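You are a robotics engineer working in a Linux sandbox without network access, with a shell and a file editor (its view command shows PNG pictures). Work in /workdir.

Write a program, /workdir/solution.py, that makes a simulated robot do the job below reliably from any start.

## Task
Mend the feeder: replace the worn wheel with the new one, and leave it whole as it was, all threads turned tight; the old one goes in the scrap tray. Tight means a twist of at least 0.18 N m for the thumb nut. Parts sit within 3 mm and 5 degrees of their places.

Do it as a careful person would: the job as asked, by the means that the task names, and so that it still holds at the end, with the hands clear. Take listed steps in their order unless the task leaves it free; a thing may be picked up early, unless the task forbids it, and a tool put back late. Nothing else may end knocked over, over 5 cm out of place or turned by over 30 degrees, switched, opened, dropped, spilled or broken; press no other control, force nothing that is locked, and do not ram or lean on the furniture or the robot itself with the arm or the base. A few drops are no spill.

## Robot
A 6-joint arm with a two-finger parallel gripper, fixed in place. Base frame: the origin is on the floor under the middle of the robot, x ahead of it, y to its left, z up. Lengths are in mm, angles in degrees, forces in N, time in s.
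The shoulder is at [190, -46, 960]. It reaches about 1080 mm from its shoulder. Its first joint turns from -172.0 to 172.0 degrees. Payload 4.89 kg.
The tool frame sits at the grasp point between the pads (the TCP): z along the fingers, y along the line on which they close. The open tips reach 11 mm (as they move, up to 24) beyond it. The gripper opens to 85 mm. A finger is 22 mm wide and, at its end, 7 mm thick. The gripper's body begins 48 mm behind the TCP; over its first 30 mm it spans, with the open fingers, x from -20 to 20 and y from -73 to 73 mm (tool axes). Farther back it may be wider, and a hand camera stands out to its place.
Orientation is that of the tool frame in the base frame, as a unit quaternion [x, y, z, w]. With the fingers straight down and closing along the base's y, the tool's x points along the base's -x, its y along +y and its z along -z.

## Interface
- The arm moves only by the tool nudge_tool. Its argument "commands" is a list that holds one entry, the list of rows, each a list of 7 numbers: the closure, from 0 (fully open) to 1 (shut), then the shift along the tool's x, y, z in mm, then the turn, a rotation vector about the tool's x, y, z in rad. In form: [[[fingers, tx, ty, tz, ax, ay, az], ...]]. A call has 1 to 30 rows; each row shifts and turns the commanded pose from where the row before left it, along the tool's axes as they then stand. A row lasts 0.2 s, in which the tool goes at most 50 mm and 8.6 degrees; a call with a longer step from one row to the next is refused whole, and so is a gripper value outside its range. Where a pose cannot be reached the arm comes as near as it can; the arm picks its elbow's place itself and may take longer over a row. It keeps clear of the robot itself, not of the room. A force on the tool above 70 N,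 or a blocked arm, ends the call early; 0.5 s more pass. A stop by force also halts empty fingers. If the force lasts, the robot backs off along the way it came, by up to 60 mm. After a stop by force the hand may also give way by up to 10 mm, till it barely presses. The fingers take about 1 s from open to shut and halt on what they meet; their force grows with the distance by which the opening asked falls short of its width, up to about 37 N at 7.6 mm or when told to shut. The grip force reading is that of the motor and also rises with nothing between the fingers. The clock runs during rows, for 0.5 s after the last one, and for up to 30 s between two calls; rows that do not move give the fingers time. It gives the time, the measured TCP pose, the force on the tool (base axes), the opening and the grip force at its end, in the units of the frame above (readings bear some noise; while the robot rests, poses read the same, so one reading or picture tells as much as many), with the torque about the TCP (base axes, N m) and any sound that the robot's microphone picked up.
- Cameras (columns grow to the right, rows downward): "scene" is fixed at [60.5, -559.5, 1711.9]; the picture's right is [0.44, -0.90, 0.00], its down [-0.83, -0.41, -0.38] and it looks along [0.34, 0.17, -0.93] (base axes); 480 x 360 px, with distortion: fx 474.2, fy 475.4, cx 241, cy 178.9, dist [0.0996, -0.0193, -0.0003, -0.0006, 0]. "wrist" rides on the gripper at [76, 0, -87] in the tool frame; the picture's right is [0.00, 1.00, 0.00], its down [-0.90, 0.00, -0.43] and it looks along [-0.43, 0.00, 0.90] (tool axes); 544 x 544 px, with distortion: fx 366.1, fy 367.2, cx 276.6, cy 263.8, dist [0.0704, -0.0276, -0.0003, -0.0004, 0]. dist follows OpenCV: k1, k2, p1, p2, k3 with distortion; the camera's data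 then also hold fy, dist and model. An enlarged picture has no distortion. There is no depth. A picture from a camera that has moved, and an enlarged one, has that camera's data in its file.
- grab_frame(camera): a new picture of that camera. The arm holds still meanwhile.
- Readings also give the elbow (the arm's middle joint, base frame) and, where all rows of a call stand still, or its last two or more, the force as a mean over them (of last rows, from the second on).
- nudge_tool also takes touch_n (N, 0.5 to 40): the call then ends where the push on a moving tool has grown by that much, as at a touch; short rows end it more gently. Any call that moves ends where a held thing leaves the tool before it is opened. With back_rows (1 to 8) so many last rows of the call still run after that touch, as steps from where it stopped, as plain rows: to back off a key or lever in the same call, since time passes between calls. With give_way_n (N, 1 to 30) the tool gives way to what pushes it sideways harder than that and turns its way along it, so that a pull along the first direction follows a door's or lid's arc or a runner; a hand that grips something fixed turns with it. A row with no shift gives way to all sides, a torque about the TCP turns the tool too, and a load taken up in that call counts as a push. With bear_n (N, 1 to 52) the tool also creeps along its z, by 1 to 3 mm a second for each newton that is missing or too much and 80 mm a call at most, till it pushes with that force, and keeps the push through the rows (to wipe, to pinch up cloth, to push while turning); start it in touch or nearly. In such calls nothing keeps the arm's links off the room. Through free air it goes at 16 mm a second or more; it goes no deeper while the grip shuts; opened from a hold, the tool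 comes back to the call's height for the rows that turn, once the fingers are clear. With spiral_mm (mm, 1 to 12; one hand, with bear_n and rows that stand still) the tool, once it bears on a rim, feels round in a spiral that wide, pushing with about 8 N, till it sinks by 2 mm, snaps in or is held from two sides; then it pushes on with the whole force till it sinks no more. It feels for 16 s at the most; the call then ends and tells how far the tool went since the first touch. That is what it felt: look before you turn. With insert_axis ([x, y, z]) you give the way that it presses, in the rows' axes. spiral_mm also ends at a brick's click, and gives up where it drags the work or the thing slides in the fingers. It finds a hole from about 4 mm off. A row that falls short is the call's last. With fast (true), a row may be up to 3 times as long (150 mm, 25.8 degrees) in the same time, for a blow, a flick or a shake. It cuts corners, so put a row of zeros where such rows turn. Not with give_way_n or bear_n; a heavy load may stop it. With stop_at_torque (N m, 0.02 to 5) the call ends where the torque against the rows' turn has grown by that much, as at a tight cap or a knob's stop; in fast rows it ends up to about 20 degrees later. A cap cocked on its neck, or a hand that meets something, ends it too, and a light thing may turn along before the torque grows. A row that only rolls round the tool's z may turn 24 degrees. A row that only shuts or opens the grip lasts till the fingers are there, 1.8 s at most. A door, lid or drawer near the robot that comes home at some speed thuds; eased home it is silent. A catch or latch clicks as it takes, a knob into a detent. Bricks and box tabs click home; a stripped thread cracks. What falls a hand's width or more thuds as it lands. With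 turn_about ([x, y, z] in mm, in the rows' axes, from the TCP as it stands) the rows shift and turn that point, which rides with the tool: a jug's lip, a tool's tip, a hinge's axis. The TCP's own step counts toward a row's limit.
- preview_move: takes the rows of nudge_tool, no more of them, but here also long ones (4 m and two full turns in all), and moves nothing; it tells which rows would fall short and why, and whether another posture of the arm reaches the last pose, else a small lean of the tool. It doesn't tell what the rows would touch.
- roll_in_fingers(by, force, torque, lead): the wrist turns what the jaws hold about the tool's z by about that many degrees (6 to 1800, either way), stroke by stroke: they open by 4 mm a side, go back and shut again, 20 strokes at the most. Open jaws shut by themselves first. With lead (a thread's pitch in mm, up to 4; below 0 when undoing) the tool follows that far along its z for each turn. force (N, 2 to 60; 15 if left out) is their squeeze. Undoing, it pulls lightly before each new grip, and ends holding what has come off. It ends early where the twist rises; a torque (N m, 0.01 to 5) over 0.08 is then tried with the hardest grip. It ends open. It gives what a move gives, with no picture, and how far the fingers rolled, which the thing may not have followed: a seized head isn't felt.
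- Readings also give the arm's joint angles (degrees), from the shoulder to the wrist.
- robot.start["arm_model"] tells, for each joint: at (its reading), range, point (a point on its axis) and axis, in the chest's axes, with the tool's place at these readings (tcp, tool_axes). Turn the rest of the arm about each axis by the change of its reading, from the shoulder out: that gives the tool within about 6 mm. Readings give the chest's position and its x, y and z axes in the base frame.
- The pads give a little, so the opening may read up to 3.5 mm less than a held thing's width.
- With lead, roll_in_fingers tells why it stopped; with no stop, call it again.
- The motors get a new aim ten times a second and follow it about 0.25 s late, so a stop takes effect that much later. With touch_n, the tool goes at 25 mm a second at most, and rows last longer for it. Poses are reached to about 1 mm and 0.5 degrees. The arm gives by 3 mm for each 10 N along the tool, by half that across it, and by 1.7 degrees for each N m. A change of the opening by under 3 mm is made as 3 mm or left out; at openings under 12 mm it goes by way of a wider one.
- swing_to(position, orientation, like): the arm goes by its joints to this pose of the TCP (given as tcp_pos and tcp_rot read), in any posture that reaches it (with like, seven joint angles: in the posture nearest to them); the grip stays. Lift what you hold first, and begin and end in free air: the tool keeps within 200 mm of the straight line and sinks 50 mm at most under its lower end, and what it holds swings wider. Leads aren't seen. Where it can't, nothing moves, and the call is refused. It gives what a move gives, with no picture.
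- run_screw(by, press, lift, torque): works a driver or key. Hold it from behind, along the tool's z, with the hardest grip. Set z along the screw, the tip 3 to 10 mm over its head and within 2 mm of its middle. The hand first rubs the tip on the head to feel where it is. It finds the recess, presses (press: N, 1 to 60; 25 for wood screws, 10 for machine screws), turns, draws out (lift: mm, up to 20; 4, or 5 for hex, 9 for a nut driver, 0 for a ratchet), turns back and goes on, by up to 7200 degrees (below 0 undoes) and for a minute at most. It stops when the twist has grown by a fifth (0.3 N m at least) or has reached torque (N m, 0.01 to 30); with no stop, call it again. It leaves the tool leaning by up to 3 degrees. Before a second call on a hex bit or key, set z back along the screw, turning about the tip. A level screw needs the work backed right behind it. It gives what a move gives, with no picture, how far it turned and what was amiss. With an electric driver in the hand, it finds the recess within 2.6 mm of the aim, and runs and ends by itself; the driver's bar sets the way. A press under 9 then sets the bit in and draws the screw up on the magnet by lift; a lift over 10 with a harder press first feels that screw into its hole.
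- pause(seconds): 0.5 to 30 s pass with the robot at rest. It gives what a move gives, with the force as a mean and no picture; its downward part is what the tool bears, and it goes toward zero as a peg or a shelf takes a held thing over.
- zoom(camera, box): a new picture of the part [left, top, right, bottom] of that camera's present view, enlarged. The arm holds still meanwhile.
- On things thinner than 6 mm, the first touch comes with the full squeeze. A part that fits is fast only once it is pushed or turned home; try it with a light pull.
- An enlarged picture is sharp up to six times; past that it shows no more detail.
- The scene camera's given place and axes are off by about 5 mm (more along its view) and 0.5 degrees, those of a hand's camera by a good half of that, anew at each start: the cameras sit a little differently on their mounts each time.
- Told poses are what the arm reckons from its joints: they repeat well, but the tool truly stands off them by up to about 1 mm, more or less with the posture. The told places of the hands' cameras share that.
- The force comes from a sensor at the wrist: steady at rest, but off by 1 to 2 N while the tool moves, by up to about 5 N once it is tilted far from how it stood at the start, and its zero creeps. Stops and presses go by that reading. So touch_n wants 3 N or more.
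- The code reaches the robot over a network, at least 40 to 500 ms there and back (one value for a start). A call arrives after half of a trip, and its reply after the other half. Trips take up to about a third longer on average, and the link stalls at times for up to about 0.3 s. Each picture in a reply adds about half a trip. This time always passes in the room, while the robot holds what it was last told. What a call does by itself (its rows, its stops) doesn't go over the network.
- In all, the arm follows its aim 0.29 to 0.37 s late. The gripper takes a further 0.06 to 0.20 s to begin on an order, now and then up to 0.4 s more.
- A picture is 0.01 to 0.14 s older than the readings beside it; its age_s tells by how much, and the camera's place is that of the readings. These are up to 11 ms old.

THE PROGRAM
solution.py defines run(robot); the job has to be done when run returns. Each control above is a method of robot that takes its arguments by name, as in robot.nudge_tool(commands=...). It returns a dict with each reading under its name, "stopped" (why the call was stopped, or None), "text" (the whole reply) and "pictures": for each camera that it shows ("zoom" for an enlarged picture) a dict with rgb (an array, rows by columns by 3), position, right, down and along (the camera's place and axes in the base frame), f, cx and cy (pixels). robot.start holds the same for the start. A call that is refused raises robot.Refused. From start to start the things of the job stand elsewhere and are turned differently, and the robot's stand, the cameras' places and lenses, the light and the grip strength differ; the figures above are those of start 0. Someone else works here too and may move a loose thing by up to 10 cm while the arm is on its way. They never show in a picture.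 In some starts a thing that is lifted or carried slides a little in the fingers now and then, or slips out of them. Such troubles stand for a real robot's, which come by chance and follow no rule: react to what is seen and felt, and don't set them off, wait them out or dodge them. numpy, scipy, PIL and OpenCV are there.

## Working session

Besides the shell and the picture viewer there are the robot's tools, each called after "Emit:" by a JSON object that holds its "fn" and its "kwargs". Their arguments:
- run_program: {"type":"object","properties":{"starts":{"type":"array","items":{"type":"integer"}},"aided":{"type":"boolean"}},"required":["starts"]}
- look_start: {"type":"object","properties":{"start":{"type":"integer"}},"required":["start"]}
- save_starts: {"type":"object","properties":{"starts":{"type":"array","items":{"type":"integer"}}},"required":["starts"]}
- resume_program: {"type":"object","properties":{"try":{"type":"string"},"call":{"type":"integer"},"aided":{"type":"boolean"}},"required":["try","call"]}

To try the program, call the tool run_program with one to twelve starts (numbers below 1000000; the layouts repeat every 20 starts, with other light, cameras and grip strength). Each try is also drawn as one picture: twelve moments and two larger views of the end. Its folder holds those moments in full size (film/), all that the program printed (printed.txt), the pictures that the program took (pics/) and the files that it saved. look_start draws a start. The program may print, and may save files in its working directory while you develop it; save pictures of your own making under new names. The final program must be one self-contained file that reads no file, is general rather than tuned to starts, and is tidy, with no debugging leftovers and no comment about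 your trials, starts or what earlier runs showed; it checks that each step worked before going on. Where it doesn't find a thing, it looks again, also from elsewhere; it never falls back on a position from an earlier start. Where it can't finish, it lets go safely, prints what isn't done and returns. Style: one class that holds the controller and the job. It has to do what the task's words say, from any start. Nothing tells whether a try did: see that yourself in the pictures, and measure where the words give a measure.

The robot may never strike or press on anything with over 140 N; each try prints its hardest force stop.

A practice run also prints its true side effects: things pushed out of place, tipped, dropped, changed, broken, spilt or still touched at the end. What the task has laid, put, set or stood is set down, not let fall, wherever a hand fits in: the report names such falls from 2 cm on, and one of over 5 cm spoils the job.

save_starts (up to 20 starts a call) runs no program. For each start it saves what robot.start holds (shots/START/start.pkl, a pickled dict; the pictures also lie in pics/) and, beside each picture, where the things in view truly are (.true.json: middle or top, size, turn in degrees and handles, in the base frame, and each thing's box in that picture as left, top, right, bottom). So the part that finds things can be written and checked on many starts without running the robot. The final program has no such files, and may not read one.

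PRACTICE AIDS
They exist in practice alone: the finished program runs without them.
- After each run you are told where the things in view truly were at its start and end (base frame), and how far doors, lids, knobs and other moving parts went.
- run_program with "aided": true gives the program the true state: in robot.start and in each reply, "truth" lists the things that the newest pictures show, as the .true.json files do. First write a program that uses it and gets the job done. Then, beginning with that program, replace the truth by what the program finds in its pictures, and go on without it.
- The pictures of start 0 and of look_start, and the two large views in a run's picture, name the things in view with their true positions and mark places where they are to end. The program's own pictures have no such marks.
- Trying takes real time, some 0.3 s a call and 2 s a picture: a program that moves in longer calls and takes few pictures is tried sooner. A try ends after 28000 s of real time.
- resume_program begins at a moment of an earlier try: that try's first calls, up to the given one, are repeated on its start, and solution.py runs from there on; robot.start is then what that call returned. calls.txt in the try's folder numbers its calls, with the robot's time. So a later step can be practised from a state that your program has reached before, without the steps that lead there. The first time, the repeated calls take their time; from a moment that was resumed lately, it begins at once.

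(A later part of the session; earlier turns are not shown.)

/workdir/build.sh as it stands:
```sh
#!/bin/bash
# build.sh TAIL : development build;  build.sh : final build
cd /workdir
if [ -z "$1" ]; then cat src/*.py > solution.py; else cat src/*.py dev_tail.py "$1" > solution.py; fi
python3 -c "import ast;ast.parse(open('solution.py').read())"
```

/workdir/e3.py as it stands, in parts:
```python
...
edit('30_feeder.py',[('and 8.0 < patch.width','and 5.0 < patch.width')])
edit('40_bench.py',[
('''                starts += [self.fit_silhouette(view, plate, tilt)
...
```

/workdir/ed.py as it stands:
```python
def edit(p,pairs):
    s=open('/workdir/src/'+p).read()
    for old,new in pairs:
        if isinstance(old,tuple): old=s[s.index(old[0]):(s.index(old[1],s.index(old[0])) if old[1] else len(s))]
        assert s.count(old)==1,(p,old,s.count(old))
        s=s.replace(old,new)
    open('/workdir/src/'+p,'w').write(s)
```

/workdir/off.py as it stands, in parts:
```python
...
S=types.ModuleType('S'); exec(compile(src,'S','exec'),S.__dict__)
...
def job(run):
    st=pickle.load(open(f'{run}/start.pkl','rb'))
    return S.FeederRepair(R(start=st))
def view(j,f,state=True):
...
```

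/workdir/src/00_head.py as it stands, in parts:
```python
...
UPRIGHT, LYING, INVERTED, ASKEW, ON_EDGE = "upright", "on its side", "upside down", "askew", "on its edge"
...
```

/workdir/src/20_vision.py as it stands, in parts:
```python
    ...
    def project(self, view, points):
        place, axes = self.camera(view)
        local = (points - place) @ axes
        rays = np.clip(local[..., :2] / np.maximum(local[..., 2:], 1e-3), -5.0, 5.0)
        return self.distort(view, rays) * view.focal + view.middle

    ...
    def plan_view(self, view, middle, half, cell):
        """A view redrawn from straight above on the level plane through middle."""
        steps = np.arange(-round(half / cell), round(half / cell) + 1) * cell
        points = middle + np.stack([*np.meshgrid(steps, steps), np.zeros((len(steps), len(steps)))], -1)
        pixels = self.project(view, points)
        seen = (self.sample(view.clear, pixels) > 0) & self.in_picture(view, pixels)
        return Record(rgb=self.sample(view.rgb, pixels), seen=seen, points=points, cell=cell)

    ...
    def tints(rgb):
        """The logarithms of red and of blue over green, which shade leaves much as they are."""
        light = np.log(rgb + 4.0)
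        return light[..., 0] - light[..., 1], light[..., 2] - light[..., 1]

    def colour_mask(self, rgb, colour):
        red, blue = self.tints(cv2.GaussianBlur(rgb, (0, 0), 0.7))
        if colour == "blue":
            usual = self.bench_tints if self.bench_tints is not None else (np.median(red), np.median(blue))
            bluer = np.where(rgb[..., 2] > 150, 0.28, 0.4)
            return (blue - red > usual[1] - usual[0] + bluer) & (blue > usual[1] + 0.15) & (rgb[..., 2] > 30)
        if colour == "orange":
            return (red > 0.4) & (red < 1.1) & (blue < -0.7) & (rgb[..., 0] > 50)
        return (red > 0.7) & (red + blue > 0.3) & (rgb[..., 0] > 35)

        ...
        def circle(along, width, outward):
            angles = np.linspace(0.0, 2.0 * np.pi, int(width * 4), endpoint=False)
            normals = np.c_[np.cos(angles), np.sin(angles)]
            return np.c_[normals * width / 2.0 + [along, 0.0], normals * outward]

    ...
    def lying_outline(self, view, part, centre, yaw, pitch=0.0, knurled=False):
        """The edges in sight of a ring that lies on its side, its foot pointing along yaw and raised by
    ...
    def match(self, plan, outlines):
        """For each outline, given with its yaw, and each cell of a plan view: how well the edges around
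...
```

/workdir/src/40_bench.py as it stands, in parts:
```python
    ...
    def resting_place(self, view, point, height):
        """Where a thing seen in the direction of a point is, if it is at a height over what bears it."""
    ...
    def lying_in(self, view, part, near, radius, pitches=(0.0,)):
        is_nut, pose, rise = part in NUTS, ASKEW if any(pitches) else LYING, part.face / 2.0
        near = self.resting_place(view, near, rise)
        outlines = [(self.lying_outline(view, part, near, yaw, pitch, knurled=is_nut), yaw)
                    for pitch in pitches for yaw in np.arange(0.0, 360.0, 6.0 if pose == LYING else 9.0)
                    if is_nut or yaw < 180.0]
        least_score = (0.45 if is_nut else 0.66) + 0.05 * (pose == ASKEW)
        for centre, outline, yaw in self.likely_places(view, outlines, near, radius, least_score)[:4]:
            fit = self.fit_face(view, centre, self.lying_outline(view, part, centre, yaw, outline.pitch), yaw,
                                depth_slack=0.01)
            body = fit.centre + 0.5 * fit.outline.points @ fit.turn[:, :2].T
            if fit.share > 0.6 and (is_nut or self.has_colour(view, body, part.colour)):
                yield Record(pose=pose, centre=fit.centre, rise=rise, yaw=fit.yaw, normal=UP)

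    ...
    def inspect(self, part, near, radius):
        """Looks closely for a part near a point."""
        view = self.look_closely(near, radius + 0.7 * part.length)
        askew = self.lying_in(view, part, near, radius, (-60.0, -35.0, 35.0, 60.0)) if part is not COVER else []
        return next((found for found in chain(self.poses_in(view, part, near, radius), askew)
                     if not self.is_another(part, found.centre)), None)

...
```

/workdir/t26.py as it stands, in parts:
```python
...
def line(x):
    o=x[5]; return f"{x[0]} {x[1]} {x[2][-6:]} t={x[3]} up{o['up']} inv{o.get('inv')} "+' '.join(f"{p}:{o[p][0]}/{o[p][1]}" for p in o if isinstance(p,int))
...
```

```bash
cd /workdir && cp -r src src_025 && cat ed.py && cat t28.py t33.py && python3 - <<'E'
from ed import edit
edit('src/20_vision.py',[("""            bluer = np.where(rgb[..., 2] > 150, 0.28, 0.4)
            return (blue - red > usual[1] - usual[0] + bluer) & (blue > usual[1] + 0.15) & (rgb[..., 2] > 30)
""","""            glare = np.interp(rgb[..., 2], [130.0, 200.0], [1.0, 0.4])
            bluer = (blue - red > usual[1] - usual[0] + 0.4 * glare) & (blue > usual[1] + 0.05 + 0.1 * glare)
            return bluer & (rgb[..., 2] > 30)
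""")])
E
grep -n "glare" -A3 src/20_vision.py; ls runs
```

```text
def edit(p,pairs):
    s=open('/workdir/src/'+p).read()
    for old,new in pairs:
        if isinstance(old,tuple): old=s[s.index(old[0]):(s.index(old[1],s.index(old[0])) if old[1] else len(s))]
        assert s.count(old)==1,(p,old,s.count(old))
        s=s.replace(old,new)
    open('/workdir/src/'+p,'w').write(s)
from off import *
ims=[]
for f in sys.argv[1:]:
    r,n=f.split(':'); r='runs/'+r; j=job(r); v=view(j,f'{r}/v{int(n):03d}.pkl')
    im=v.rgb[...,::-1].astype(np.uint8).copy(); m=j.colour_mask(v.rgb,'blue').astype(np.uint8)
    t=[t for t in v.truth if 'cover' in t['name']]; c=j.project(v,np.array(t[0]['centre'])) if t else np.array(im.shape[1::-1])/2
    big=cv2.resize(im,None,fx=2,fy=2,interpolation=cv2.INTER_CUBIC)
    cs,_=cv2.findContours(cv2.resize(m,None,fx=2,fy=2,interpolation=cv2.INTER_NEAREST),cv2.RETR_EXTERNAL,cv2.CHAIN_APPROX_NONE); cv2.drawContours(big,cs,-1,(0,255,0),1)
    ims.append(cv2.getRectSubPix(big,(450,450),tuple(float(x) for x in c*2)))
cv2.imwrite('m.png',np.hstack(ims))
from off import *
import time
for r,ns in (('024_start11',(507,515,530,539,556,564)),('021_start11',(392,401,426,436,448,456))):
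  for n in ns:
    j=job('runs/'+r); v=view(j,f'runs/{r}/v{n:03d}.pkl'); j.look_closely=lambda *a: v
    near=j.meet(v,np.array(v.rgb.shape[1::-1])/2.,(v.tcp[2]-(182 if r[:3]=='024' else 110))*S.UP)
    t=time.time(); f=j.inspect(S.COVER,near,18.)
    print(n,f and (f.pose,f.centre,round(f.yaw),f.normal),[(t.get('centre'),t.get('tilt')) for t in v.truth if 'cover' in t['name'] and 'centre' in t],round(time.time()-t,1))
    if f and n in (515,392):
        j.chart(view(j,f'runs/{r}/v{n-2:03d}.pkl'),[j.solid_around(S.COVER,f)]); st=j.best_stance(S.COVER,f); print('   ',st)
        j.aim=j.attitude(st.yaw,st.lean); j.now['tcp_pos']=st.place; j.now['tcp_rot']=S.Rotation.from_matrix(j.aim).as_quat(); j.now['opening']=8
        j.note_hold(S.COVER,st.centre,lean=st.level_lean,pose=f.pose,rise=f.rise,settled=False); print('   ',j.parking_spot())
r='runs/024_start8'; n=max(int(f.split('/v')[-1][:-4]) for f in glob.glob(r+'/v*.pkl')); j=job(r); v=view(j,f'{r}/v{n}.pkl'); print(v.tag)
for part,pose,rise,off in ((S.BUSH,S.UPRIGHT,6.5,22.5),(S.NEW_WHEEL,S.UPRIGHT,8,19.7),(S.NUT,S.LYING,12.2,23),(S.NUT,S.UPRIGHT,10,20)):
    j.held=part; j.hold=R(offset=np.array([0,0,off]),width=part.width,lean=-54.,pose=pose,rise=rise,flip=0.,settled=False)
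    t=time.time(); print(part.name,j.parking_spot(),round(time.time()-t,1))
016_start1
016_start10
016_start15
016_start2
016_start4
016_start8
017_start15
017_start2
017_start4
018_start0
018_start11
018_start12
018_start13
018_start14
018_start16
018_start17
018_start3
018_start5
018_start6
018_start7
018_start9
019_start0
019_start12
019_start16
019_start18
019_start19
019_start3
019_start5
019_start9
021_start1
021_start11
021_start13
021_start17
021_start3
021_start4
021_start6
021_start8
022_start100
022_start101
022_start102
022_start103
022_start104
022_start105
022_start106
022_start107
022_start108
022_start109
023_start108
023_start110
023_start111
023_start112
023_start113
023_start114
023_start115
023_start116
023_start117
023_start118
023_start119
024_start1
024_start11
024_start13
024_start4
024_start6
024_start8
025_start1
025_start11
025_start13
025_start17
025_start3
025_start4
025_start8
025_start9Traceback (most recent call last):
  File "<stdin>", line 2, in <module>
  File "/workdir/ed.py", line 2, in edit
    s=open('/workdir/src/'+p).read()
      ~~~~^^^^^^^^^^^^^^^^^^^
FileNotFoundError: [Errno 2] No such file or directory: '/workdir/src/src/20_vision.py'
```

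```bash
cd /workdir && cat > t38.py <<'E'
from off import *
from scipy import ndimage
import random
random.seed(1)
res=[]
for r in sorted(glob.glob('runs/02[2345]_*')):
    j=job(r); fs=sorted(glob.glob(r+'/v*.pkl')); random.shuffle(fs)
    for f in fs[:14]:
        v=view(j,f)
        if j.bench_tints is None or not v.on_hand: continue
        old=j.colour_mask(v.rgb,'blue')
        red,blue=j.tints(cv2.GaussianBlur(v.rgb,(0,0),0.7)); u=j.bench_tints; rgb=v.rgb
        glare=np.interp(rgb[...,2],[130.,200.],[1.,.4])
        new=(blue-red>u[1]-u[0]+0.4*glare)&(blue>u[1]+0.05+0.1*glare)&(rgb[...,2]>30)
        far=ndimage.distance_transform_edt(~old)>4 if old.any() else np.ones_like(old)
        res.append(((new&far&(v.clear>0)).sum(),f))
res.sort(reverse=True); print(len(res)); print(res[:16])
ims=[]
for n,f in res[:8]:
    j=job(f.rsplit('/',1)[0]); v=view(j,f); old=j.colour_mask(v.rgb,'blue')
    red,blue=j.tints(cv2.GaussianBlur(v.rgb,(0,0),0.7)); u=j.bench_tints; rgb=v.rgb
    glare=np.interp(rgb[...,2],[130.,200.],[1.,.4])
    new=(blue-red>u[1]-u[0]+0.4*glare)&(blue>u[1]+0.05+0.1*glare)&(rgb[...,2]>30)
    im=v.rgb[...,::-1].astype(np.uint8).copy(); im[new&~old]=(0,255,0); ims.append(cv2.resize(im,(400,400)))
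cv2.imwrite('m.png',np.vstack([np.hstack(ims[:4]),np.hstack(ims[4:])]))
E
python3 t38.py
```

```text
445
[(np.int64(1864), 'runs/025_start11/v598.pkl'), (np.int64(1157), 'runs/025_start8/v410.pkl'), (np.int64(961), 'runs/023_start114/v153.pkl'), (np.int64(630), 'runs/025_start8/v424.pkl'), (np.int64(599), 'runs/025_start17/v427.pkl'), (np.int64(563), 'runs/022_start108/v095.pkl'), (np.int64(224), 'runs/025_start11/v593.pkl'), (np.int64(172), 'runs/025_start11/v652.pkl'), (np.int64(113), 'runs/025_start17/v918.pkl'), (np.int64(30), 'runs/024_start11/v554.pkl'), (np.int64(27), 'runs/024_start11/v572.pkl'), (np.int64(0), 'runs/025_start9/v706.pkl'), (np.int64(0), 'runs/025_start9/v669.pkl'), (np.int64(0), 'runs/025_start9/v597.pkl'), (np.int64(0), 'runs/025_start9/v592.pkl'), (np.int64(0), 'runs/025_start9/v557.pkl')]
```

View /workdir/m.png

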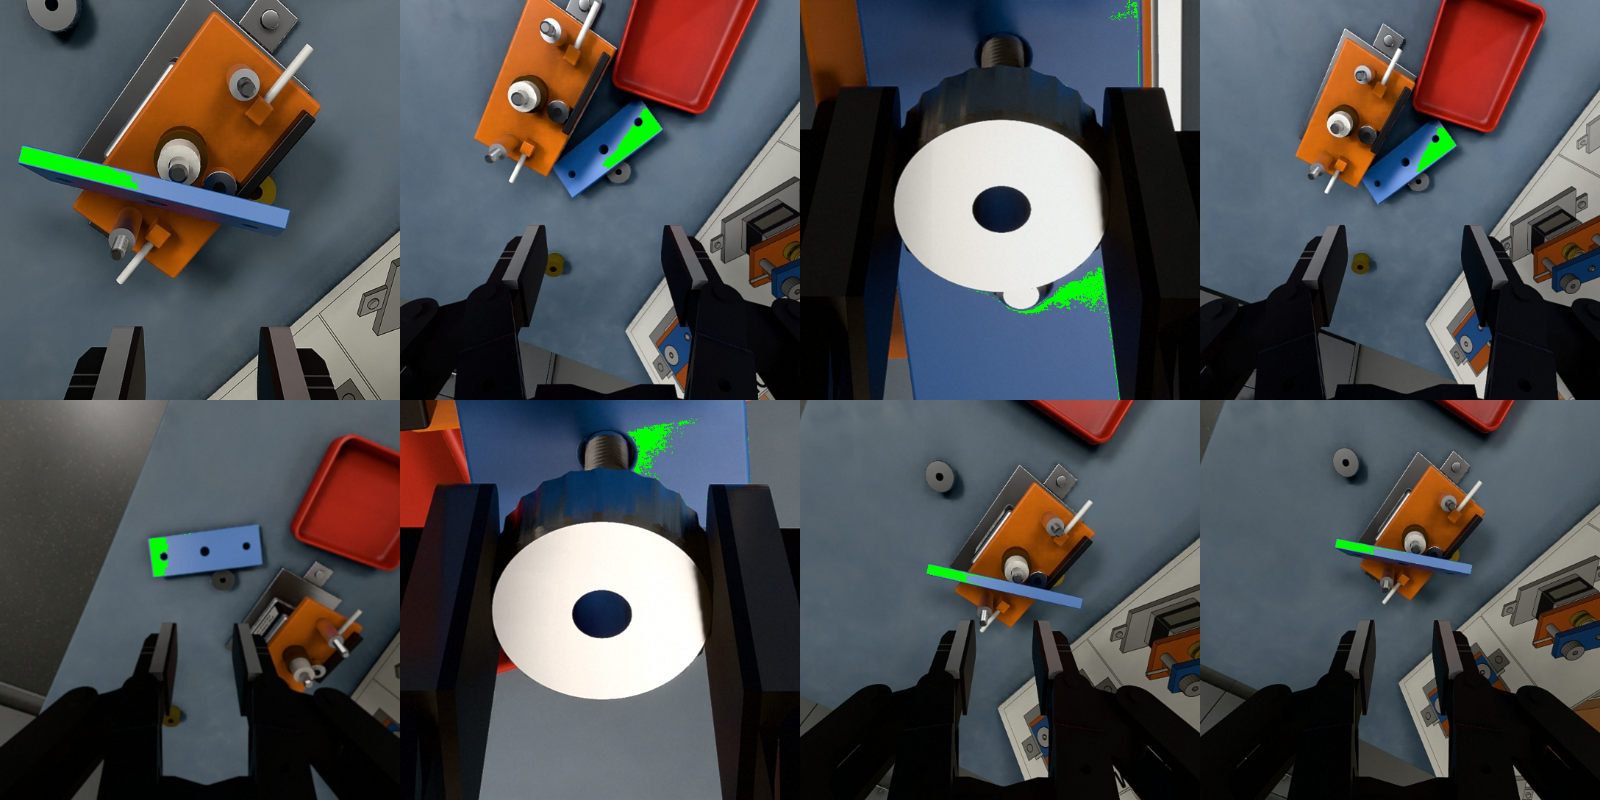

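```bash
cd /workdir && python3 - <<'E'
from ed import edit
edit('20_vision.py',[(("            usual = self.bench_tints if","        if colour == \"orange\":"),
"""            usual = self.bench_tints or (np.median(red), np.median(blue))
            depth = np.interp(rgb[..., 2], [130.0, 200.0], [1.0, 0.4 if self.bench_tints else 0.7])
            return (blue - red > usual[1] - usual[0] + 0.4 * depth) & (blue > usual[1] + 0.05 + 0.1 * depth) & (rgb[..., 2] > 30)
"""),
("""    def colour_mask(self, rgb, colour):
""","""    def colour_mask(self, rgb, colour):
        \"\"\"The pixels that are blue, orange or red. Where glare falls on the cover, its blue is paler.\"\"\"
""")])
edit('20_vision.py',[("""            return (blue - red > usual[1] - usual[0] + 0.4 * depth) & (blue > usual[1] + 0.05 + 0.1 * depth) & (rgb[..., 2] > 30)
""","""            red, blue = red - usual[0], blue - usual[1]
            return (blue - red > 0.4 * depth) & (blue > 0.05 + 0.1 * depth) & (rgb[..., 2] > 30)
""")])
edit('40_bench.py',[("knurled=is_nut), yaw)","knurled=is_nut and pose == LYING), yaw)"),
("least_score = (0.45 if is_nut else 0.66) + 0.05 * (pose == ASKEW)","least_score = (0.45 if is_nut else 0.66) + (0.12 if is_nut else 0.05) * (pose == ASKEW)")])
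E
python3 t36.py | head -20; python3 t33.py | cut -c1-200 | head -20; cat t18.py t29.py
```

```text
412 (0.0, 0.0) [ 467.35 -692.44  832.49] [ 27.54 -38.43] 4.31 | [ 469.96 -696.73  816.31] [ 0.42 -0.55  0.72] 0.4 0.29
412 (0.0, 35.0) [ 472.52 -681.2   791.27] [-44.46  41.65] 6.34 | [ 472.89 -681.02  790.6 ] [-0.35  0.75  0.57] 0.31 0.28
412 (0.0, -35.0) [ 467.51 -692.55  830.4 ] [ 25.09 -38.5 ] 4.31 | [ 467.67 -693.9   826.3 ] [ 0.43 -0.57  0.7 ] 0.37 0.24
412 (45.0, 0.0) [ 467.27 -692.41  833.31] [ 28.21 -38.52] 4.31 | [ 467.39 -692.71  831.67] [ 0.48 -0.56  0.67] 0.44 0.31
412 (-45.0, 0.0) [ 467.83 -693.82  816.27] [ -0.   -34.97] 4.92 | [ 466.5  -692.32  820.1 ] [-0.03 -0.57  0.82] 0.37 0.23
421 (0.0, 0.0) [ 491.39 -706.01  813.23] [ -3.28 -34.89] 4.63 | [ 490.19 -705.31  813.1 ] [-0.33 -0.46  0.82] 0.41 0.18
421 (0.0, 35.0) [ 481.6  -702.94  767.81] [ -1.42 -10.  ] 5.27 | [ 479.73 -701.07  755.54] [ 0.04 -0.03  1.  ] 0.63 0.39
421 (0.0, -35.0) [ 494.49 -706.77  809.29] [ 22.04 -35.7 ] 4.57 | [ 496.95 -705.49  818.5 ] [ 0.06 -0.67  0.74] 0.41 0.3
421 (45.0, 0.0) [ 494.5  -706.81  809.32] [ 22.44 -35.66] 4.57 | [ 496.85 -705.52  818.05] [ 0.06 -0.66  0.74] 0.43 0.3
421 (-45.0, 0.0) [ 491.26 -706.51  813.63] [ -4.11 -35.58] 4.61 | [ 490.57 -706.22  813.7 ] [-0.32 -0.48  0.81] 0.43 0.26
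436 (0.0, 0.0) [ 473.6  -701.76  790.84] [-12.23  18.46] 4.44 | [ 474.41 -698.82  779.42] [-0.05  0.32  0.94] 0.49 0.17
436 (0.0, 35.0) [ 459.34 -728.48  815.01] [-45. -10.] 5.27 | [ 459.39 -728.37  814.42] [-0.7   0.11  0.71] 0.25 0.19
436 (0.0, -35.0) [ 465.39 -722.24  802.21] [ -0.41 -54.76] 3.68 | [ 465.54 -721.32  797.  ] [-0.14 -0.79  0.6 ] 0.48 0.27
436 (45.0, 0.0) [ 476.51 -700.96  779.06] [1.83 9.39] 4.52 | [ 476.07 -701.17  779.35] [ 0.36 -0.04  0.93] 0.43 0.19
436 (-45.0, 0.0) [ 474.17 -701.4   786.49] [-14.2   16.64] 4.45 | [ 474.28 -698.94  780.12] [-0.06  0.33  0.94] 0.48 0.19
343 True 60 0.48 153.0 [ 413.97 -513.02  751.8 ] 0.66
343 True 70 0.57 126.0 [ 408.97 -512.52  751.8 ] 0.73
343 False 60 0.7 135.0 [ 408.97 -514.02  751.8 ] 0.67
343 False 70 0.76 144.0 [ 408.97 -513.52  751.8 ] 0.63
361 True 60 0.41 108.0 [ 407.85 -515.83  751.8 ] 0.76
507 None [([506.0, -355.0, 760.0], 90)] 3.1
515 ('on its edge', array([ 508.  , -356.58,  778.09]), 141, array([ 0.03, -0.03,  1.  ])) [([506.0, -355.0, 760.0], 90)] 2.4
    namespace(point=array([ 508.  , -356.58,  778.09]), place=array([ 508.  , -356.58,  794.01]), yaw=np.float64(-38.93487794103402), lean=0.0, crowding=np.float64(0.0), width=8.0, centre=array([ 508.
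    (array([ 455.05, -750.26,  740.  ]), namespace(point=array([ 455.05, -750.26,  780.  ]), place=array([ 454.47, -749.92,  795.91]), yaw=np.float64(-30.220697003483423), lean=np.float64(2.4217314432
530 ('on its edge', array([ 506.1 , -354.71,  778.62]), 141, array([-0.01,  0.01,  1.  ])) [([506.0, -355.0, 760.0], 90)] 1.9
539 ('on its edge', array([ 506.9 , -355.19,  778.64]), 141, array([-0.01,  0.01,  1.  ])) [([506.0, -355.0, 760.0], 90)] 2.1
556 ('on its edge', array([ 506.53, -354.91,  777.95]), 141, array([-0.,  0.,  1.])) [([506.0, -355.0, 760.0], 90)] 2.5
564 ('on its edge', array([ 505.76, -355.89,  778.31]), 141, array([-0.01,  0.01,  1.  ])) [([506.0, -355.0, 760.0], 90)] 1.7
392 ('on its edge', array([ 512.42, -584.1 ,  847.37]), 89, array([0.  , 0.13, 0.99])) [([516.0, -585.0, 833.0], 74)] 2.0
    namespace(point=array([ 512.42, -584.1 ,  847.37]), place=array([ 512.42, -584.1 ,  863.29]), yaw=np.float64(88.50932525930796), lean=0.0, crowding=np.float64(8.065950587574822), width=8.0, centre
    (array([ 454.89, -750.26,  740.  ]), namespace(point=array([ 454.89, -750.26,  780.  ]), place=array([ 452.79, -750.25,  795.78]), yaw=np.float64(-0.2291180151183596), lean=np.float64(7.5828037145
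401 ('on its edge', array([ 510.83, -584.99,  851.33]), 90, array([-0.,  0.,  1.])) [([516.0, -585.0, 833.0], 74)] 1.9
426 ('on its edge', array([ 513.01, -585.1 ,  845.03]), 88, array([0.  , 0.09, 1.  ])) [([516.0, -585.0, 833.0], 75)] 2.1
436 ('on its edge', array([ 517.11, -583.26,  825.62]), 86, array([0.01, 0.18, 0.98])) [([516.0, -585.0, 833.0], 75)] 2.3
448 ('on its edge', array([ 511.77, -584.82,  849.7 ]), 89, array([-0.  , -0.04,  1.  ])) [([516.0, -585.0, 833.0], 75)] 3.4
456 ('on its edge', array([ 511.15, -585.33,  851.73]), 89, array([-0.  , -0.01,  1.  ])) [([516.0, -585.0, 833.0], 75)] 2.8
look_closely<inspect<find<stand_up
spacer bush (array([ 314.72, -640.38,  739.3 ]), namespace(point=array([ 314.72, -640.38,  748.98]), place=array([ 296.53, -640.92,  762.2 ]), yaw=np.float64(-178.30908713549024), lean=-54.0, crowding
new wheel (array([ 314.72, -630.38,  739.3 ]), namespace(point=array([ 314.72, -630.38,  750.43]), place=array([ 299.95, -636.36,  762.01]), yaw=np.float64(-157.99762209062658), lean=-54.0, crowding=n
left thumb nut (array([ 324.72, -630.38,  739.3 ]), namespace(point=array([ 324.72, -630.38,  751.5 ]), place=array([ 306.95, -624.88,  765.02]), yaw=np.float64(-197.2206214674938), lean=-54.0, crowdi
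from off import *
import re
# collect zooms with non-upright parts
from collections import defaultdict
out=defaultdict(list)
for r in sorted(glob.glob('runs/01[6-9]_start*')):
    try: log=open(r+'/log.txt').read().split('\n')
    except: continue
    for a,b in zip(log,log[1:]):
        if 'zoom look_closely<inspect' in a and '# inspect' in b:
            n=int(a.split()[0]); m=re.match(r"\s+# inspect '([^']+)', \[([^\]]+)\]",b); name=m.group(1); near=np.array([float(x) for x in m.group(2).split(',')])
            out['all'].append((r,n,name,near,b.strip().endswith('None'),'grasp' in a))
pickle.dump(out['all'],open('zooms.pkl','wb'))
print(len(out['all']))
key=lambda n:{'cover':'feeder cover'}.get(n,n.replace('left ','').replace('right ',''))
rows=[]
for r,n,name,near,none,g in out['all']:
    # truth from this or earlier pictures
    t=None
    for k in range(n,max(0,n-12),-1):
        try: l=pickle.load(open(f'{r}/v{k:03d}.pkl','rb'))
        except: continue
        c=[t for t in l.get('truth') or [] if t['name']==key(name) and 'centre' in t and np.linalg.norm((np.array(t['centre'])-near)[:2])<16]
        if c: t=c[0]; break
    rows.append((r,n,name,near,none,g,t))
pickle.dump(rows,open('zooms.pkl','wb'))
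from collections import Counter
print(Counter((key(x[2]),x[6] and round(x[6]['tilt']/10)*10,x[4]) for x in rows))
for x in rows:
    if x[6] and x[6]['tilt']>10 and 'nut' not in x[2]: print(x[0],x[1],x[2],x[6]['tilt'],x[4],x[5])
from off import *
from multiprocessing import Pool
import time
from collections import Counter
cv2.setNumThreads(1)
rows=pickle.load(open('zooms.pkl','rb'))
P={p.name:p for p in (*S.NUTS,S.COVER,S.BUSH,S.WORN_WHEEL,S.NEW_WHEEL)}
def one(x):
    r,n,name,near,none,g,t=x; part=P[name]
    j=job(r); v=view(j,f'{r}/v{n:03d}.pkl'); j.look_closely=lambda *a: v; t0=time.time()
    f=next(j.upright_in(v,part,near,8,.4),None) if g else j.inspect(part,near,14.)
    err=None
    if f and t:
        c=f.centre-(f.normal*part.height/2 if f.pose==S.UPRIGHT else -2.5*S.UP if f.pose==S.INVERTED else -part.collar/2*j.heading(f.yaw)); err=np.round(c-t['centre'],1)
    return r[5:],n,name[-8:],t and t['tilt'],g,f and f.pose,err,round(time.time()-t0,1)
if __name__=='__main__':
    seen=Counter(); sel=[]
    for x in rows:
        k=(x[0],x[2],x[5],x[6] and tuple(np.round(np.array(x[6]['centre'])/8)))
        seen[k]+=1
        if (x[6] and seen[k]<=(3 if 8<x[6]['tilt']<172 else 1)) or (not x[6] and seen[k] in (2,9)): sel.append(x)
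    print(len(sel))
    with Pool(2) as p: res=p.map(one,sel,2)
    pickle.dump(res,open('t29.pkl','wb'))
    print(Counter(('nut' in x[2],x[3] and round(x[3]/30)*30,x[5]) for x in res))
    for x in res:
        want=None if x[3] is None else 'upright' if x[3]<9 or (x[3]>171 and 'nut' not in x[2]) else 'upside down' if x[3]>171 else 'on its side' if x[3]==90 else 'askew'
        if (x[5]!=want and not (x[4] and want=='on its side') and not (want is None and x[5]=='upright')) or (x[6] is not None and np.abs(x[6]).max()>3.2): print(*x)
    print(np.percentile([x[7] for x in res],[50,90,100]))
```

```bash
cd /workdir && python3 t28.py 025_start8:412 025_start8:421 025_start8:436
```

```text
(no output)
```

View /workdir/m.png

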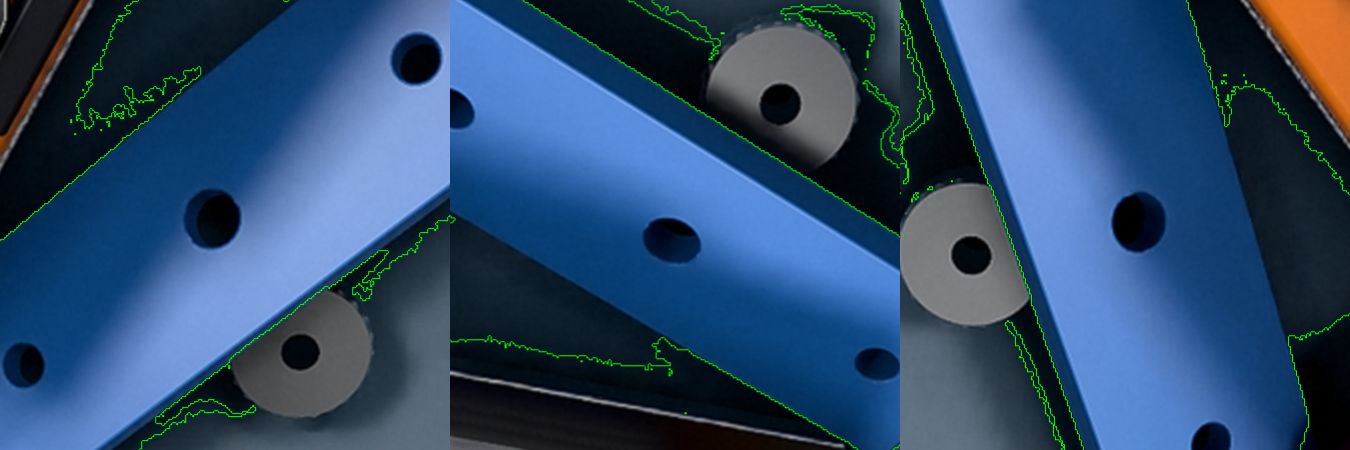

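```bash
cd /workdir && cat > t39.py <<'E'
from off import *
import random
random.seed(2)
H=np.zeros((256,300))
for r in sorted(glob.glob('runs/02[1345]_*')):
    j=job(r); fs=sorted(glob.glob(r+'/v*.pkl')); random.shuffle(fs)
    for f in fs[:25]:
        v=view(j,f)
        if j.bench_tints is None or not v.on_hand: continue
        red,blue=j.tints(cv2.GaussianBlur(v.rgb,(0,0),0.7)); u=j.bench_tints
        d=blue-red-u[1]+u[0]
        h,_,_=np.histogram2d(v.rgb[...,2].ravel(),d.ravel(),bins=(256,300),range=((0,256),(-0.5,2.5))); H+=h
im=cv2.applyColorMap((np.log1p(H)/np.log1p(H.max())*255).astype(np.uint8),cv2.COLORMAP_TURBO)
im=cv2.resize(im,None,fx=3,fy=3,interpolation=cv2.INTER_NEAREST)
for x in (0,.4,.8,1.2): cv2.line(im,(int((x+.5)*300),0),(int((x+.5)*300),768),(255,255,255),1)
for y in (30,60,100,130,200): cv2.line(im,(0,y*3),(900,y*3),(255,255,255),1)
cv2.imwrite('m.png',im)
E
python3 t39.py
```

```text
(no output)
```

View /workdir/m.png

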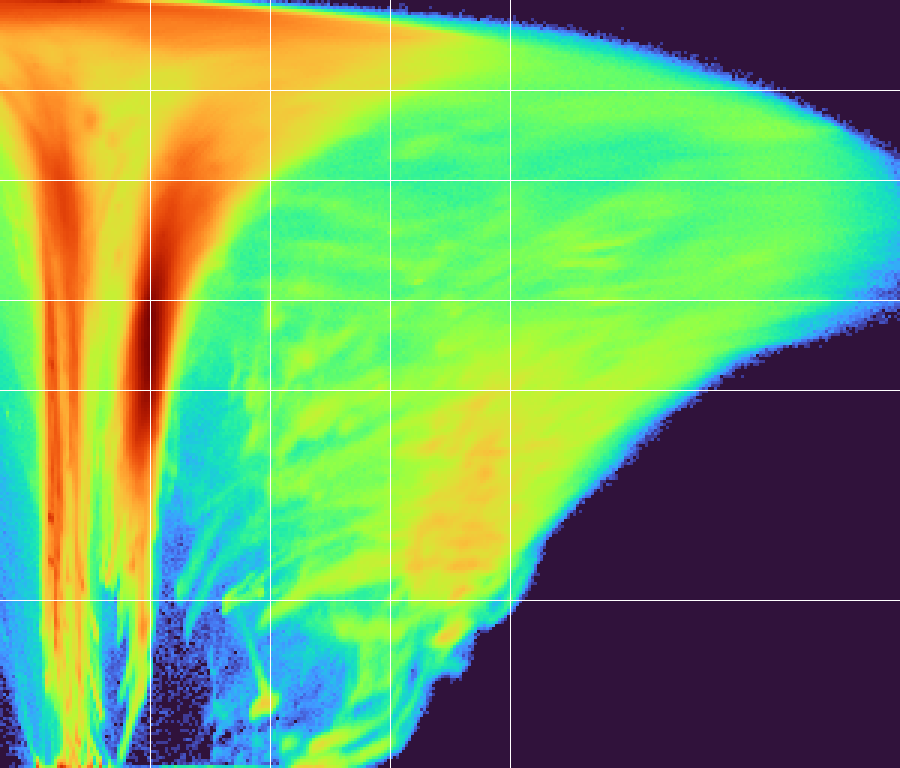

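```bash
cd /workdir && python3 - <<'E'
from ed import edit
edit('20_vision.py',[(("            usual = self.bench_tints or","        if colour == \"orange\":"),
"""            usual = self.bench_tints or (np.median(red), np.median(blue))
            red, blue = red - usual[0], blue - usual[1]
            bluer = np.maximum(33.0 / (rgb[..., 2] + 1.0), 0.15 if self.bench_tints else 0.4)
            return (blue - red > bluer) & (blue > np.minimum(0.6 * bluer, 0.15)) & (rgb[..., 2] > 30)
"""),
("The pixels that are blue, orange or red. Where glare falls on the cover, its blue is paler.",
 "The pixels that are blue, orange or red. Shade makes the bench bluer, and glare the cover paler.")])
E
python3 t36.py | head -15; python3 t33.py | cut -c1-160 | grep -v "^  " | head -12;  python3 t28.py 025_start8:412 025_start8:421 025_start8:436
```

```text
412 (0.0, 0.0) [ 477.97 -700.56  755.52] [-27.02  -0.03] 0.38 | [ 478.02 -700.67  754.96] [-0.42  0.16  0.89] 0.87 0.68
412 (0.0, 35.0) [ 477.98 -700.55  755.47] [-27.01   0.05] 0.38 | [ 478.02 -700.67  754.97] [-0.42  0.16  0.89] 0.87 0.68
412 (0.0, -35.0) [ 477.95 -700.56  755.57] [-27.03  -0.11] 0.38 | [ 478.02 -700.67  754.97] [-0.42  0.16  0.89] 0.87 0.68
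412 (45.0, 0.0) [ 479.67 -701.27  756.44] [ 0.   -0.32] 0.59 | [ 478.28 -700.82  754.44] [-0.06  0.03  1.  ] 0.78 0.68
412 (-45.0, 0.0) [ 477.93 -700.54  755.53] [-27.46  -0.05] 0.38 | [ 478.02 -700.66  754.97] [-0.42  0.16  0.89] 0.87 0.68
421 (0.0, 0.0) [ 478.51 -700.64  754.95] [-26.35   0.76] 0.49 | [ 478.94 -700.8   755.55] [-0.42  0.15  0.89] 0.99 0.99
421 (0.0, 35.0) [ 478.5  -700.64  754.92] [-26.34   0.82] 0.49 | [ 478.94 -700.8   755.55] [-0.42  0.15  0.89] 0.99 0.99
421 (0.0, -35.0) [ 478.51 -700.65  754.97] [-26.36   0.72] 0.48 | [ 478.94 -700.8   755.55] [-0.42  0.15  0.89] 0.99 0.99
421 (45.0, 0.0) [ 487.13 -704.5   764.89] [58.3 -2.9] 0.98 | [ 486.85 -704.2   763.53] [ 0.77 -0.36  0.53] 0.52 0.2
421 (-45.0, 0.0) [ 478.51 -700.64  754.97] [-26.38   0.74] 0.48 | [ 478.94 -700.8   755.55] [-0.42  0.15  0.89] 0.99 0.99
436 (0.0, 0.0) [ 478.16 -700.52  755.49] [-28.51   0.08] 0.22 | [ 478.51 -700.49  755.22] [-0.42  0.16  0.89] 1.0 1.0
436 (0.0, 35.0) [ 478.16 -700.51  755.53] [-28.54   0.13] 0.22 | [ 478.51 -700.49  755.23] [-0.42  0.16  0.89] 1.0 1.0
436 (0.0, -35.0) [ 478.16 -700.52  755.45] [-28.47   0.03] 0.22 | [ 478.51 -700.49  755.23] [-0.42  0.16  0.89] 1.0 1.0
436 (45.0, 0.0) [ 480.26 -701.42  752.57] [ 0.   -3.99] 0.44 | [ 478.68 -700.27  753.87] [ 0.16 -0.11  0.98] 0.64 0.62
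436 (-45.0, 0.0) [ 478.14 -700.51  755.56] [-28.65   0.14] 0.22 | [ 478.51 -700.49  755.23] [-0.42  0.16  0.89] 1.0 1.0
507 None [([506.0, -355.0, 760.0], 90)] 2.3
515 ('on its edge', array([ 506.68, -355.35,  777.52]), 141, array([-0.03,  0.02,  1.  ])) [([506.0, -355.0, 760.0], 90)] 2.3
530 ('on its edge', array([ 506.25, -354.76,  778.63]), 141, array([-0.,  0.,  1.])) [([506.0, -355.0, 760.0], 90)] 1.7
539 ('on its edge', array([ 506.82, -355.6 ,  779.08]), 141, array([-0.,  0.,  1.])) [([506.0, -355.0, 760.0], 90)] 2.9
556 ('on its edge', array([ 506.3 , -355.02,  779.1 ]), 141, array([-0.01,  0.01,  1.  ])) [([506.0, -355.0, 760.0], 90)] 1.8
564 ('on its edge', array([ 505.84, -355.77,  778.72]), 141, array([-0.01,  0.01,  1.  ])) [([506.0, -355.0, 760.0], 90)] 2.0
392 ('on its edge', array([ 512.11, -583.9 ,  847.24]), 88, array([0.  , 0.14, 0.99])) [([516.0, -585.0, 833.0], 74)] 2.1
401 ('on its edge', array([ 510.89, -584.96,  851.59]), 90, array([-0.  ,  0.01,  1.  ])) [([516.0, -585.0, 833.0], 74)] 2.4
426 ('on its edge', array([ 512.53, -584.9 ,  846.96]), 88, array([0.  , 0.06, 1.  ])) [([516.0, -585.0, 833.0], 75)] 2.9
436 ('on its edge', array([ 516.79, -583.72,  826.85]), 87, array([0.01, 0.14, 0.99])) [([516.0, -585.0, 833.0], 75)] 2.4
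448 ('on its edge', array([ 511.8 , -584.59,  849.3 ]), 89, array([-0.  , -0.04,  1.  ])) [([516.0, -585.0, 833.0], 75)] 2.8
456 ('on its edge', array([ 510.86, -585.15,  851.46]), 89, array([-0.  , -0.01,  1.  ])) [([516.0, -585.0, 833.0], 75)] 1.8
```

View /workdir/m.png

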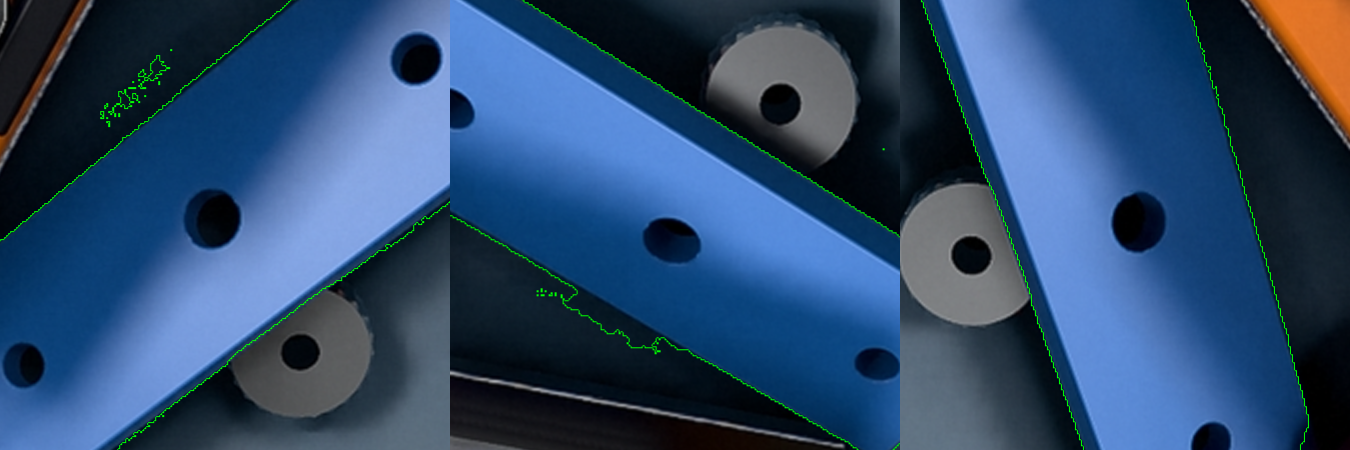

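```bash
cd /workdir && cp t29.pkl t29_old.pkl && timeout 570 python3 t29.py 2>&1 | cut -c1-900 | tail -40
```

```text
344
Counter({(False, 0, 'upright'): 115, (True, 0, 'upright'): 91, (True, 90, 'on its side'): 32, (True, None, None): 31, (True, 180, 'upside down'): 13, (False, 90, 'on its side'): 12, (False, 180, 'upright'): 10, (False, 90, None): 8, (False, None, 'upright'): 7, (False, None, None): 4, (True, 90, None): 4, (True, 0, None): 3, (True, None, 'upside down'): 3, (True, 150, None): 2, (True, 60, 'on its side'): 2, (False, 0, None): 1, (True, None, 'upright'): 1, (True, None, 'askew'): 1, (True, 0, 'askew'): 1, (True, 150, 'askew'): 1, (True, 90, 'askew'): 1, (True, 60, 'askew'): 1})
016_start8 405 cover 0 True None None 0.0
018_start3 260 humb nut None False askew None 2.3
018_start3 704 humb nut 0 False None None 2.3
018_start5 169 humb nut 90 False None None 2.0
018_start5 184 humb nut 90 False None None 1.8
018_start5 204 humb nut 90 False None None 1.9
018_start9 164 humb nut 0 False askew [10.2 -1.   5.2] 2.5
018_start9 513 humb nut None False upside down None 0.1
019_start0 193 humb nut 151 False None None 2.1
019_start0 250 humb nut 151 False None None 2.0
019_start12 148 humb nut 0 True None None 0.0
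019_start12 474 humb nut 0 True None None 0.0
019_start18 191 humb nut 90 False askew [-0.4 10.3  0.3] 1.7
019_start18 266 humb nut None False upside down None 0.2
019_start3 226 humb nut None False upside down None 0.2
019_start5 354 humb nut 57 False askew [ 1.1 -2.  -5.4] 2.1
019_start5 367 humb nut 57 False on its side [ 6.9 -1.6 -5.4] 0.6
019_start5 389 humb nut 57 False on its side [ 0.3 -7.  -5.4] 0.7
[0.3 2.  3.2]
```

```bash
cd /workdir && ./build.sh && awk 'length>120{print FILENAME": "FNR": "length}' src/*.py; python3 - <<'E'
import re,ast
s=open('/workdir/solution.py').read(); t=ast.parse(s)
names=[n.name for n in ast.walk(t) if isinstance(n,ast.FunctionDef)]+[x.id for n in t.body if isinstance(n,ast.Assign) for tg in n.targets for x in ast.walk(tg) if isinstance(x,ast.Name)]
print([n for n in names if len(re.findall(r'\b'+n+r'\b',s))<2])
# unused locals
for f in ast.walk(t):
    if isinstance(f,ast.FunctionDef):
        st={x.id for x in ast.walk(f) if isinstance(x,ast.Name) and isinstance(x.ctx,ast.Store)}|{a.arg for a in f.args.args}
        ld={x.id for x in ast.walk(f) if isinstance(x,ast.Name) and isinstance(x.ctx,ast.Load)}
        u=st-ld-{'_','self','cls'}
        if u: print(f.name,u)
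E
```

```text
src/20_vision.py: 181: 123
src/20_vision.py: 237: 122
src/40_bench.py: 146: 121
src/50_handling.py: 32: 122
src/50_handling.py: 105: 121
['__init__']
match {'score'}
```

```bash
cd /workdir && python3 - <<'E'
import pickle,numpy as np
a={(x[0],x[1]):x for x in pickle.load(open('t29_old.pkl','rb'))}; b=pickle.load(open('t29.pkl','rb'))
for x in b:
    o=a.get((x[0],x[1]))
    if o and o[5]!=x[5]: print(x[:5],o[5],o[6],'->',x[5],x[6])
E
sed -n 181p src/20_vision.py; sed -n 237p src/20_vision.py; sed -n 146p src/40_bench.py; sed -n '32p;105p' src/50_handling.py
```

```text
('018_start3', 260, 'humb nut', None, False) None None -> askew None
('018_start9', 164, 'humb nut', 0, False) None None -> askew [10.2 -1.   5.2]
('019_start19', 142, 'humb nut', 90, False) askew [-0.9  8.7  0.1] -> on its side [ 0.3 -0.4  0.1]
('019_start3', 616, 'humb nut', 90, False) askew [2.1 8.9 0.5] -> on its side [-0.1  1.5  0.5]
('019_start5', 367, 'humb nut', 57, False) askew [-2.1 -0.7 -5.4] -> on its side [ 6.9 -1.6 -5.4]
        rims = [(self.ring(width, 0.8), z) for width, z in ((nut.bore, 0.0), (COLLAR_WIDTH, 0.0), (nut.face, -nut.collar))]
        peaks = np.argwhere((score == ndimage.maximum_filter(score, int(min(size, 12.0) / cell))) & (score > least_score))
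        score = (np.minimum(room, 36.0) + 0.15 * np.minimum(self.map.inland, 220.0) - 0.25 * np.linalg.norm(away, axis=2)
        view = self.look_closely(self.hand_place() + self.hand_turn() @ (hold.offset + 3.0 * UP), 8.0 + 0.6 * part.length)
        return min((stance for stance in stances if stance.crowding < 5.0), key=lambda stance: stance.cost, default=None)
```

```bash
cd /workdir && cat > t40.py <<'E'
from off import *
rows=pickle.load(open('zooms.pkl','rb'))
ims=[]
for key in (('runs/018_start3',260),('runs/018_start9',164),('runs/019_start5',367),('runs/019_start0',193)):
    x=[x for x in rows if (x[0],x[1])==key][0]; r,n,name,near=x[:4]
    j=job(r); v=view(j,f'{r}/v{n:03d}.pkl'); j.look_closely=lambda *a: v
    part=[p for p in S.NUTS if p.name==name][0]
    f=j.inspect(part,near,14.); im=v.rgb[...,::-1].astype(np.uint8).copy()
    nr=j.resting_place(v,near,12.2)
    outl=[(j.lying_outline(v,part,nr,yaw,p),yaw) for p in (-60,-35,35,60) for yaw in np.arange(0,360,9.)]
    plan=j.plan_view(v,nr,36,.4); print(key,j.match(plan,outl).max(),f and (f.pose,f.centre))
    if f: cv2.circle(im,tuple(int(q) for q in j.project(v,f.centre)),5,(0,255,0),2)
    ims.append(cv2.resize(im,(400,400)))
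cv2.imwrite('m.png',np.hstack(ims))
E
python3 t40.py
```

```text
('runs/018_start3', 260) 0.60374236 ('askew', array([555.77, 355.49, 752.5 ]))
('runs/018_start9', 164) 0.7105979 ('askew', array([ 503.02, -599.81,  752.2 ]))
('runs/019_start5', 367) 0.6604282 ('on its side', array([ 478.29, -526.7 ,  751.6 ]))
('runs/019_start0', 193) 0.48385683 None
```

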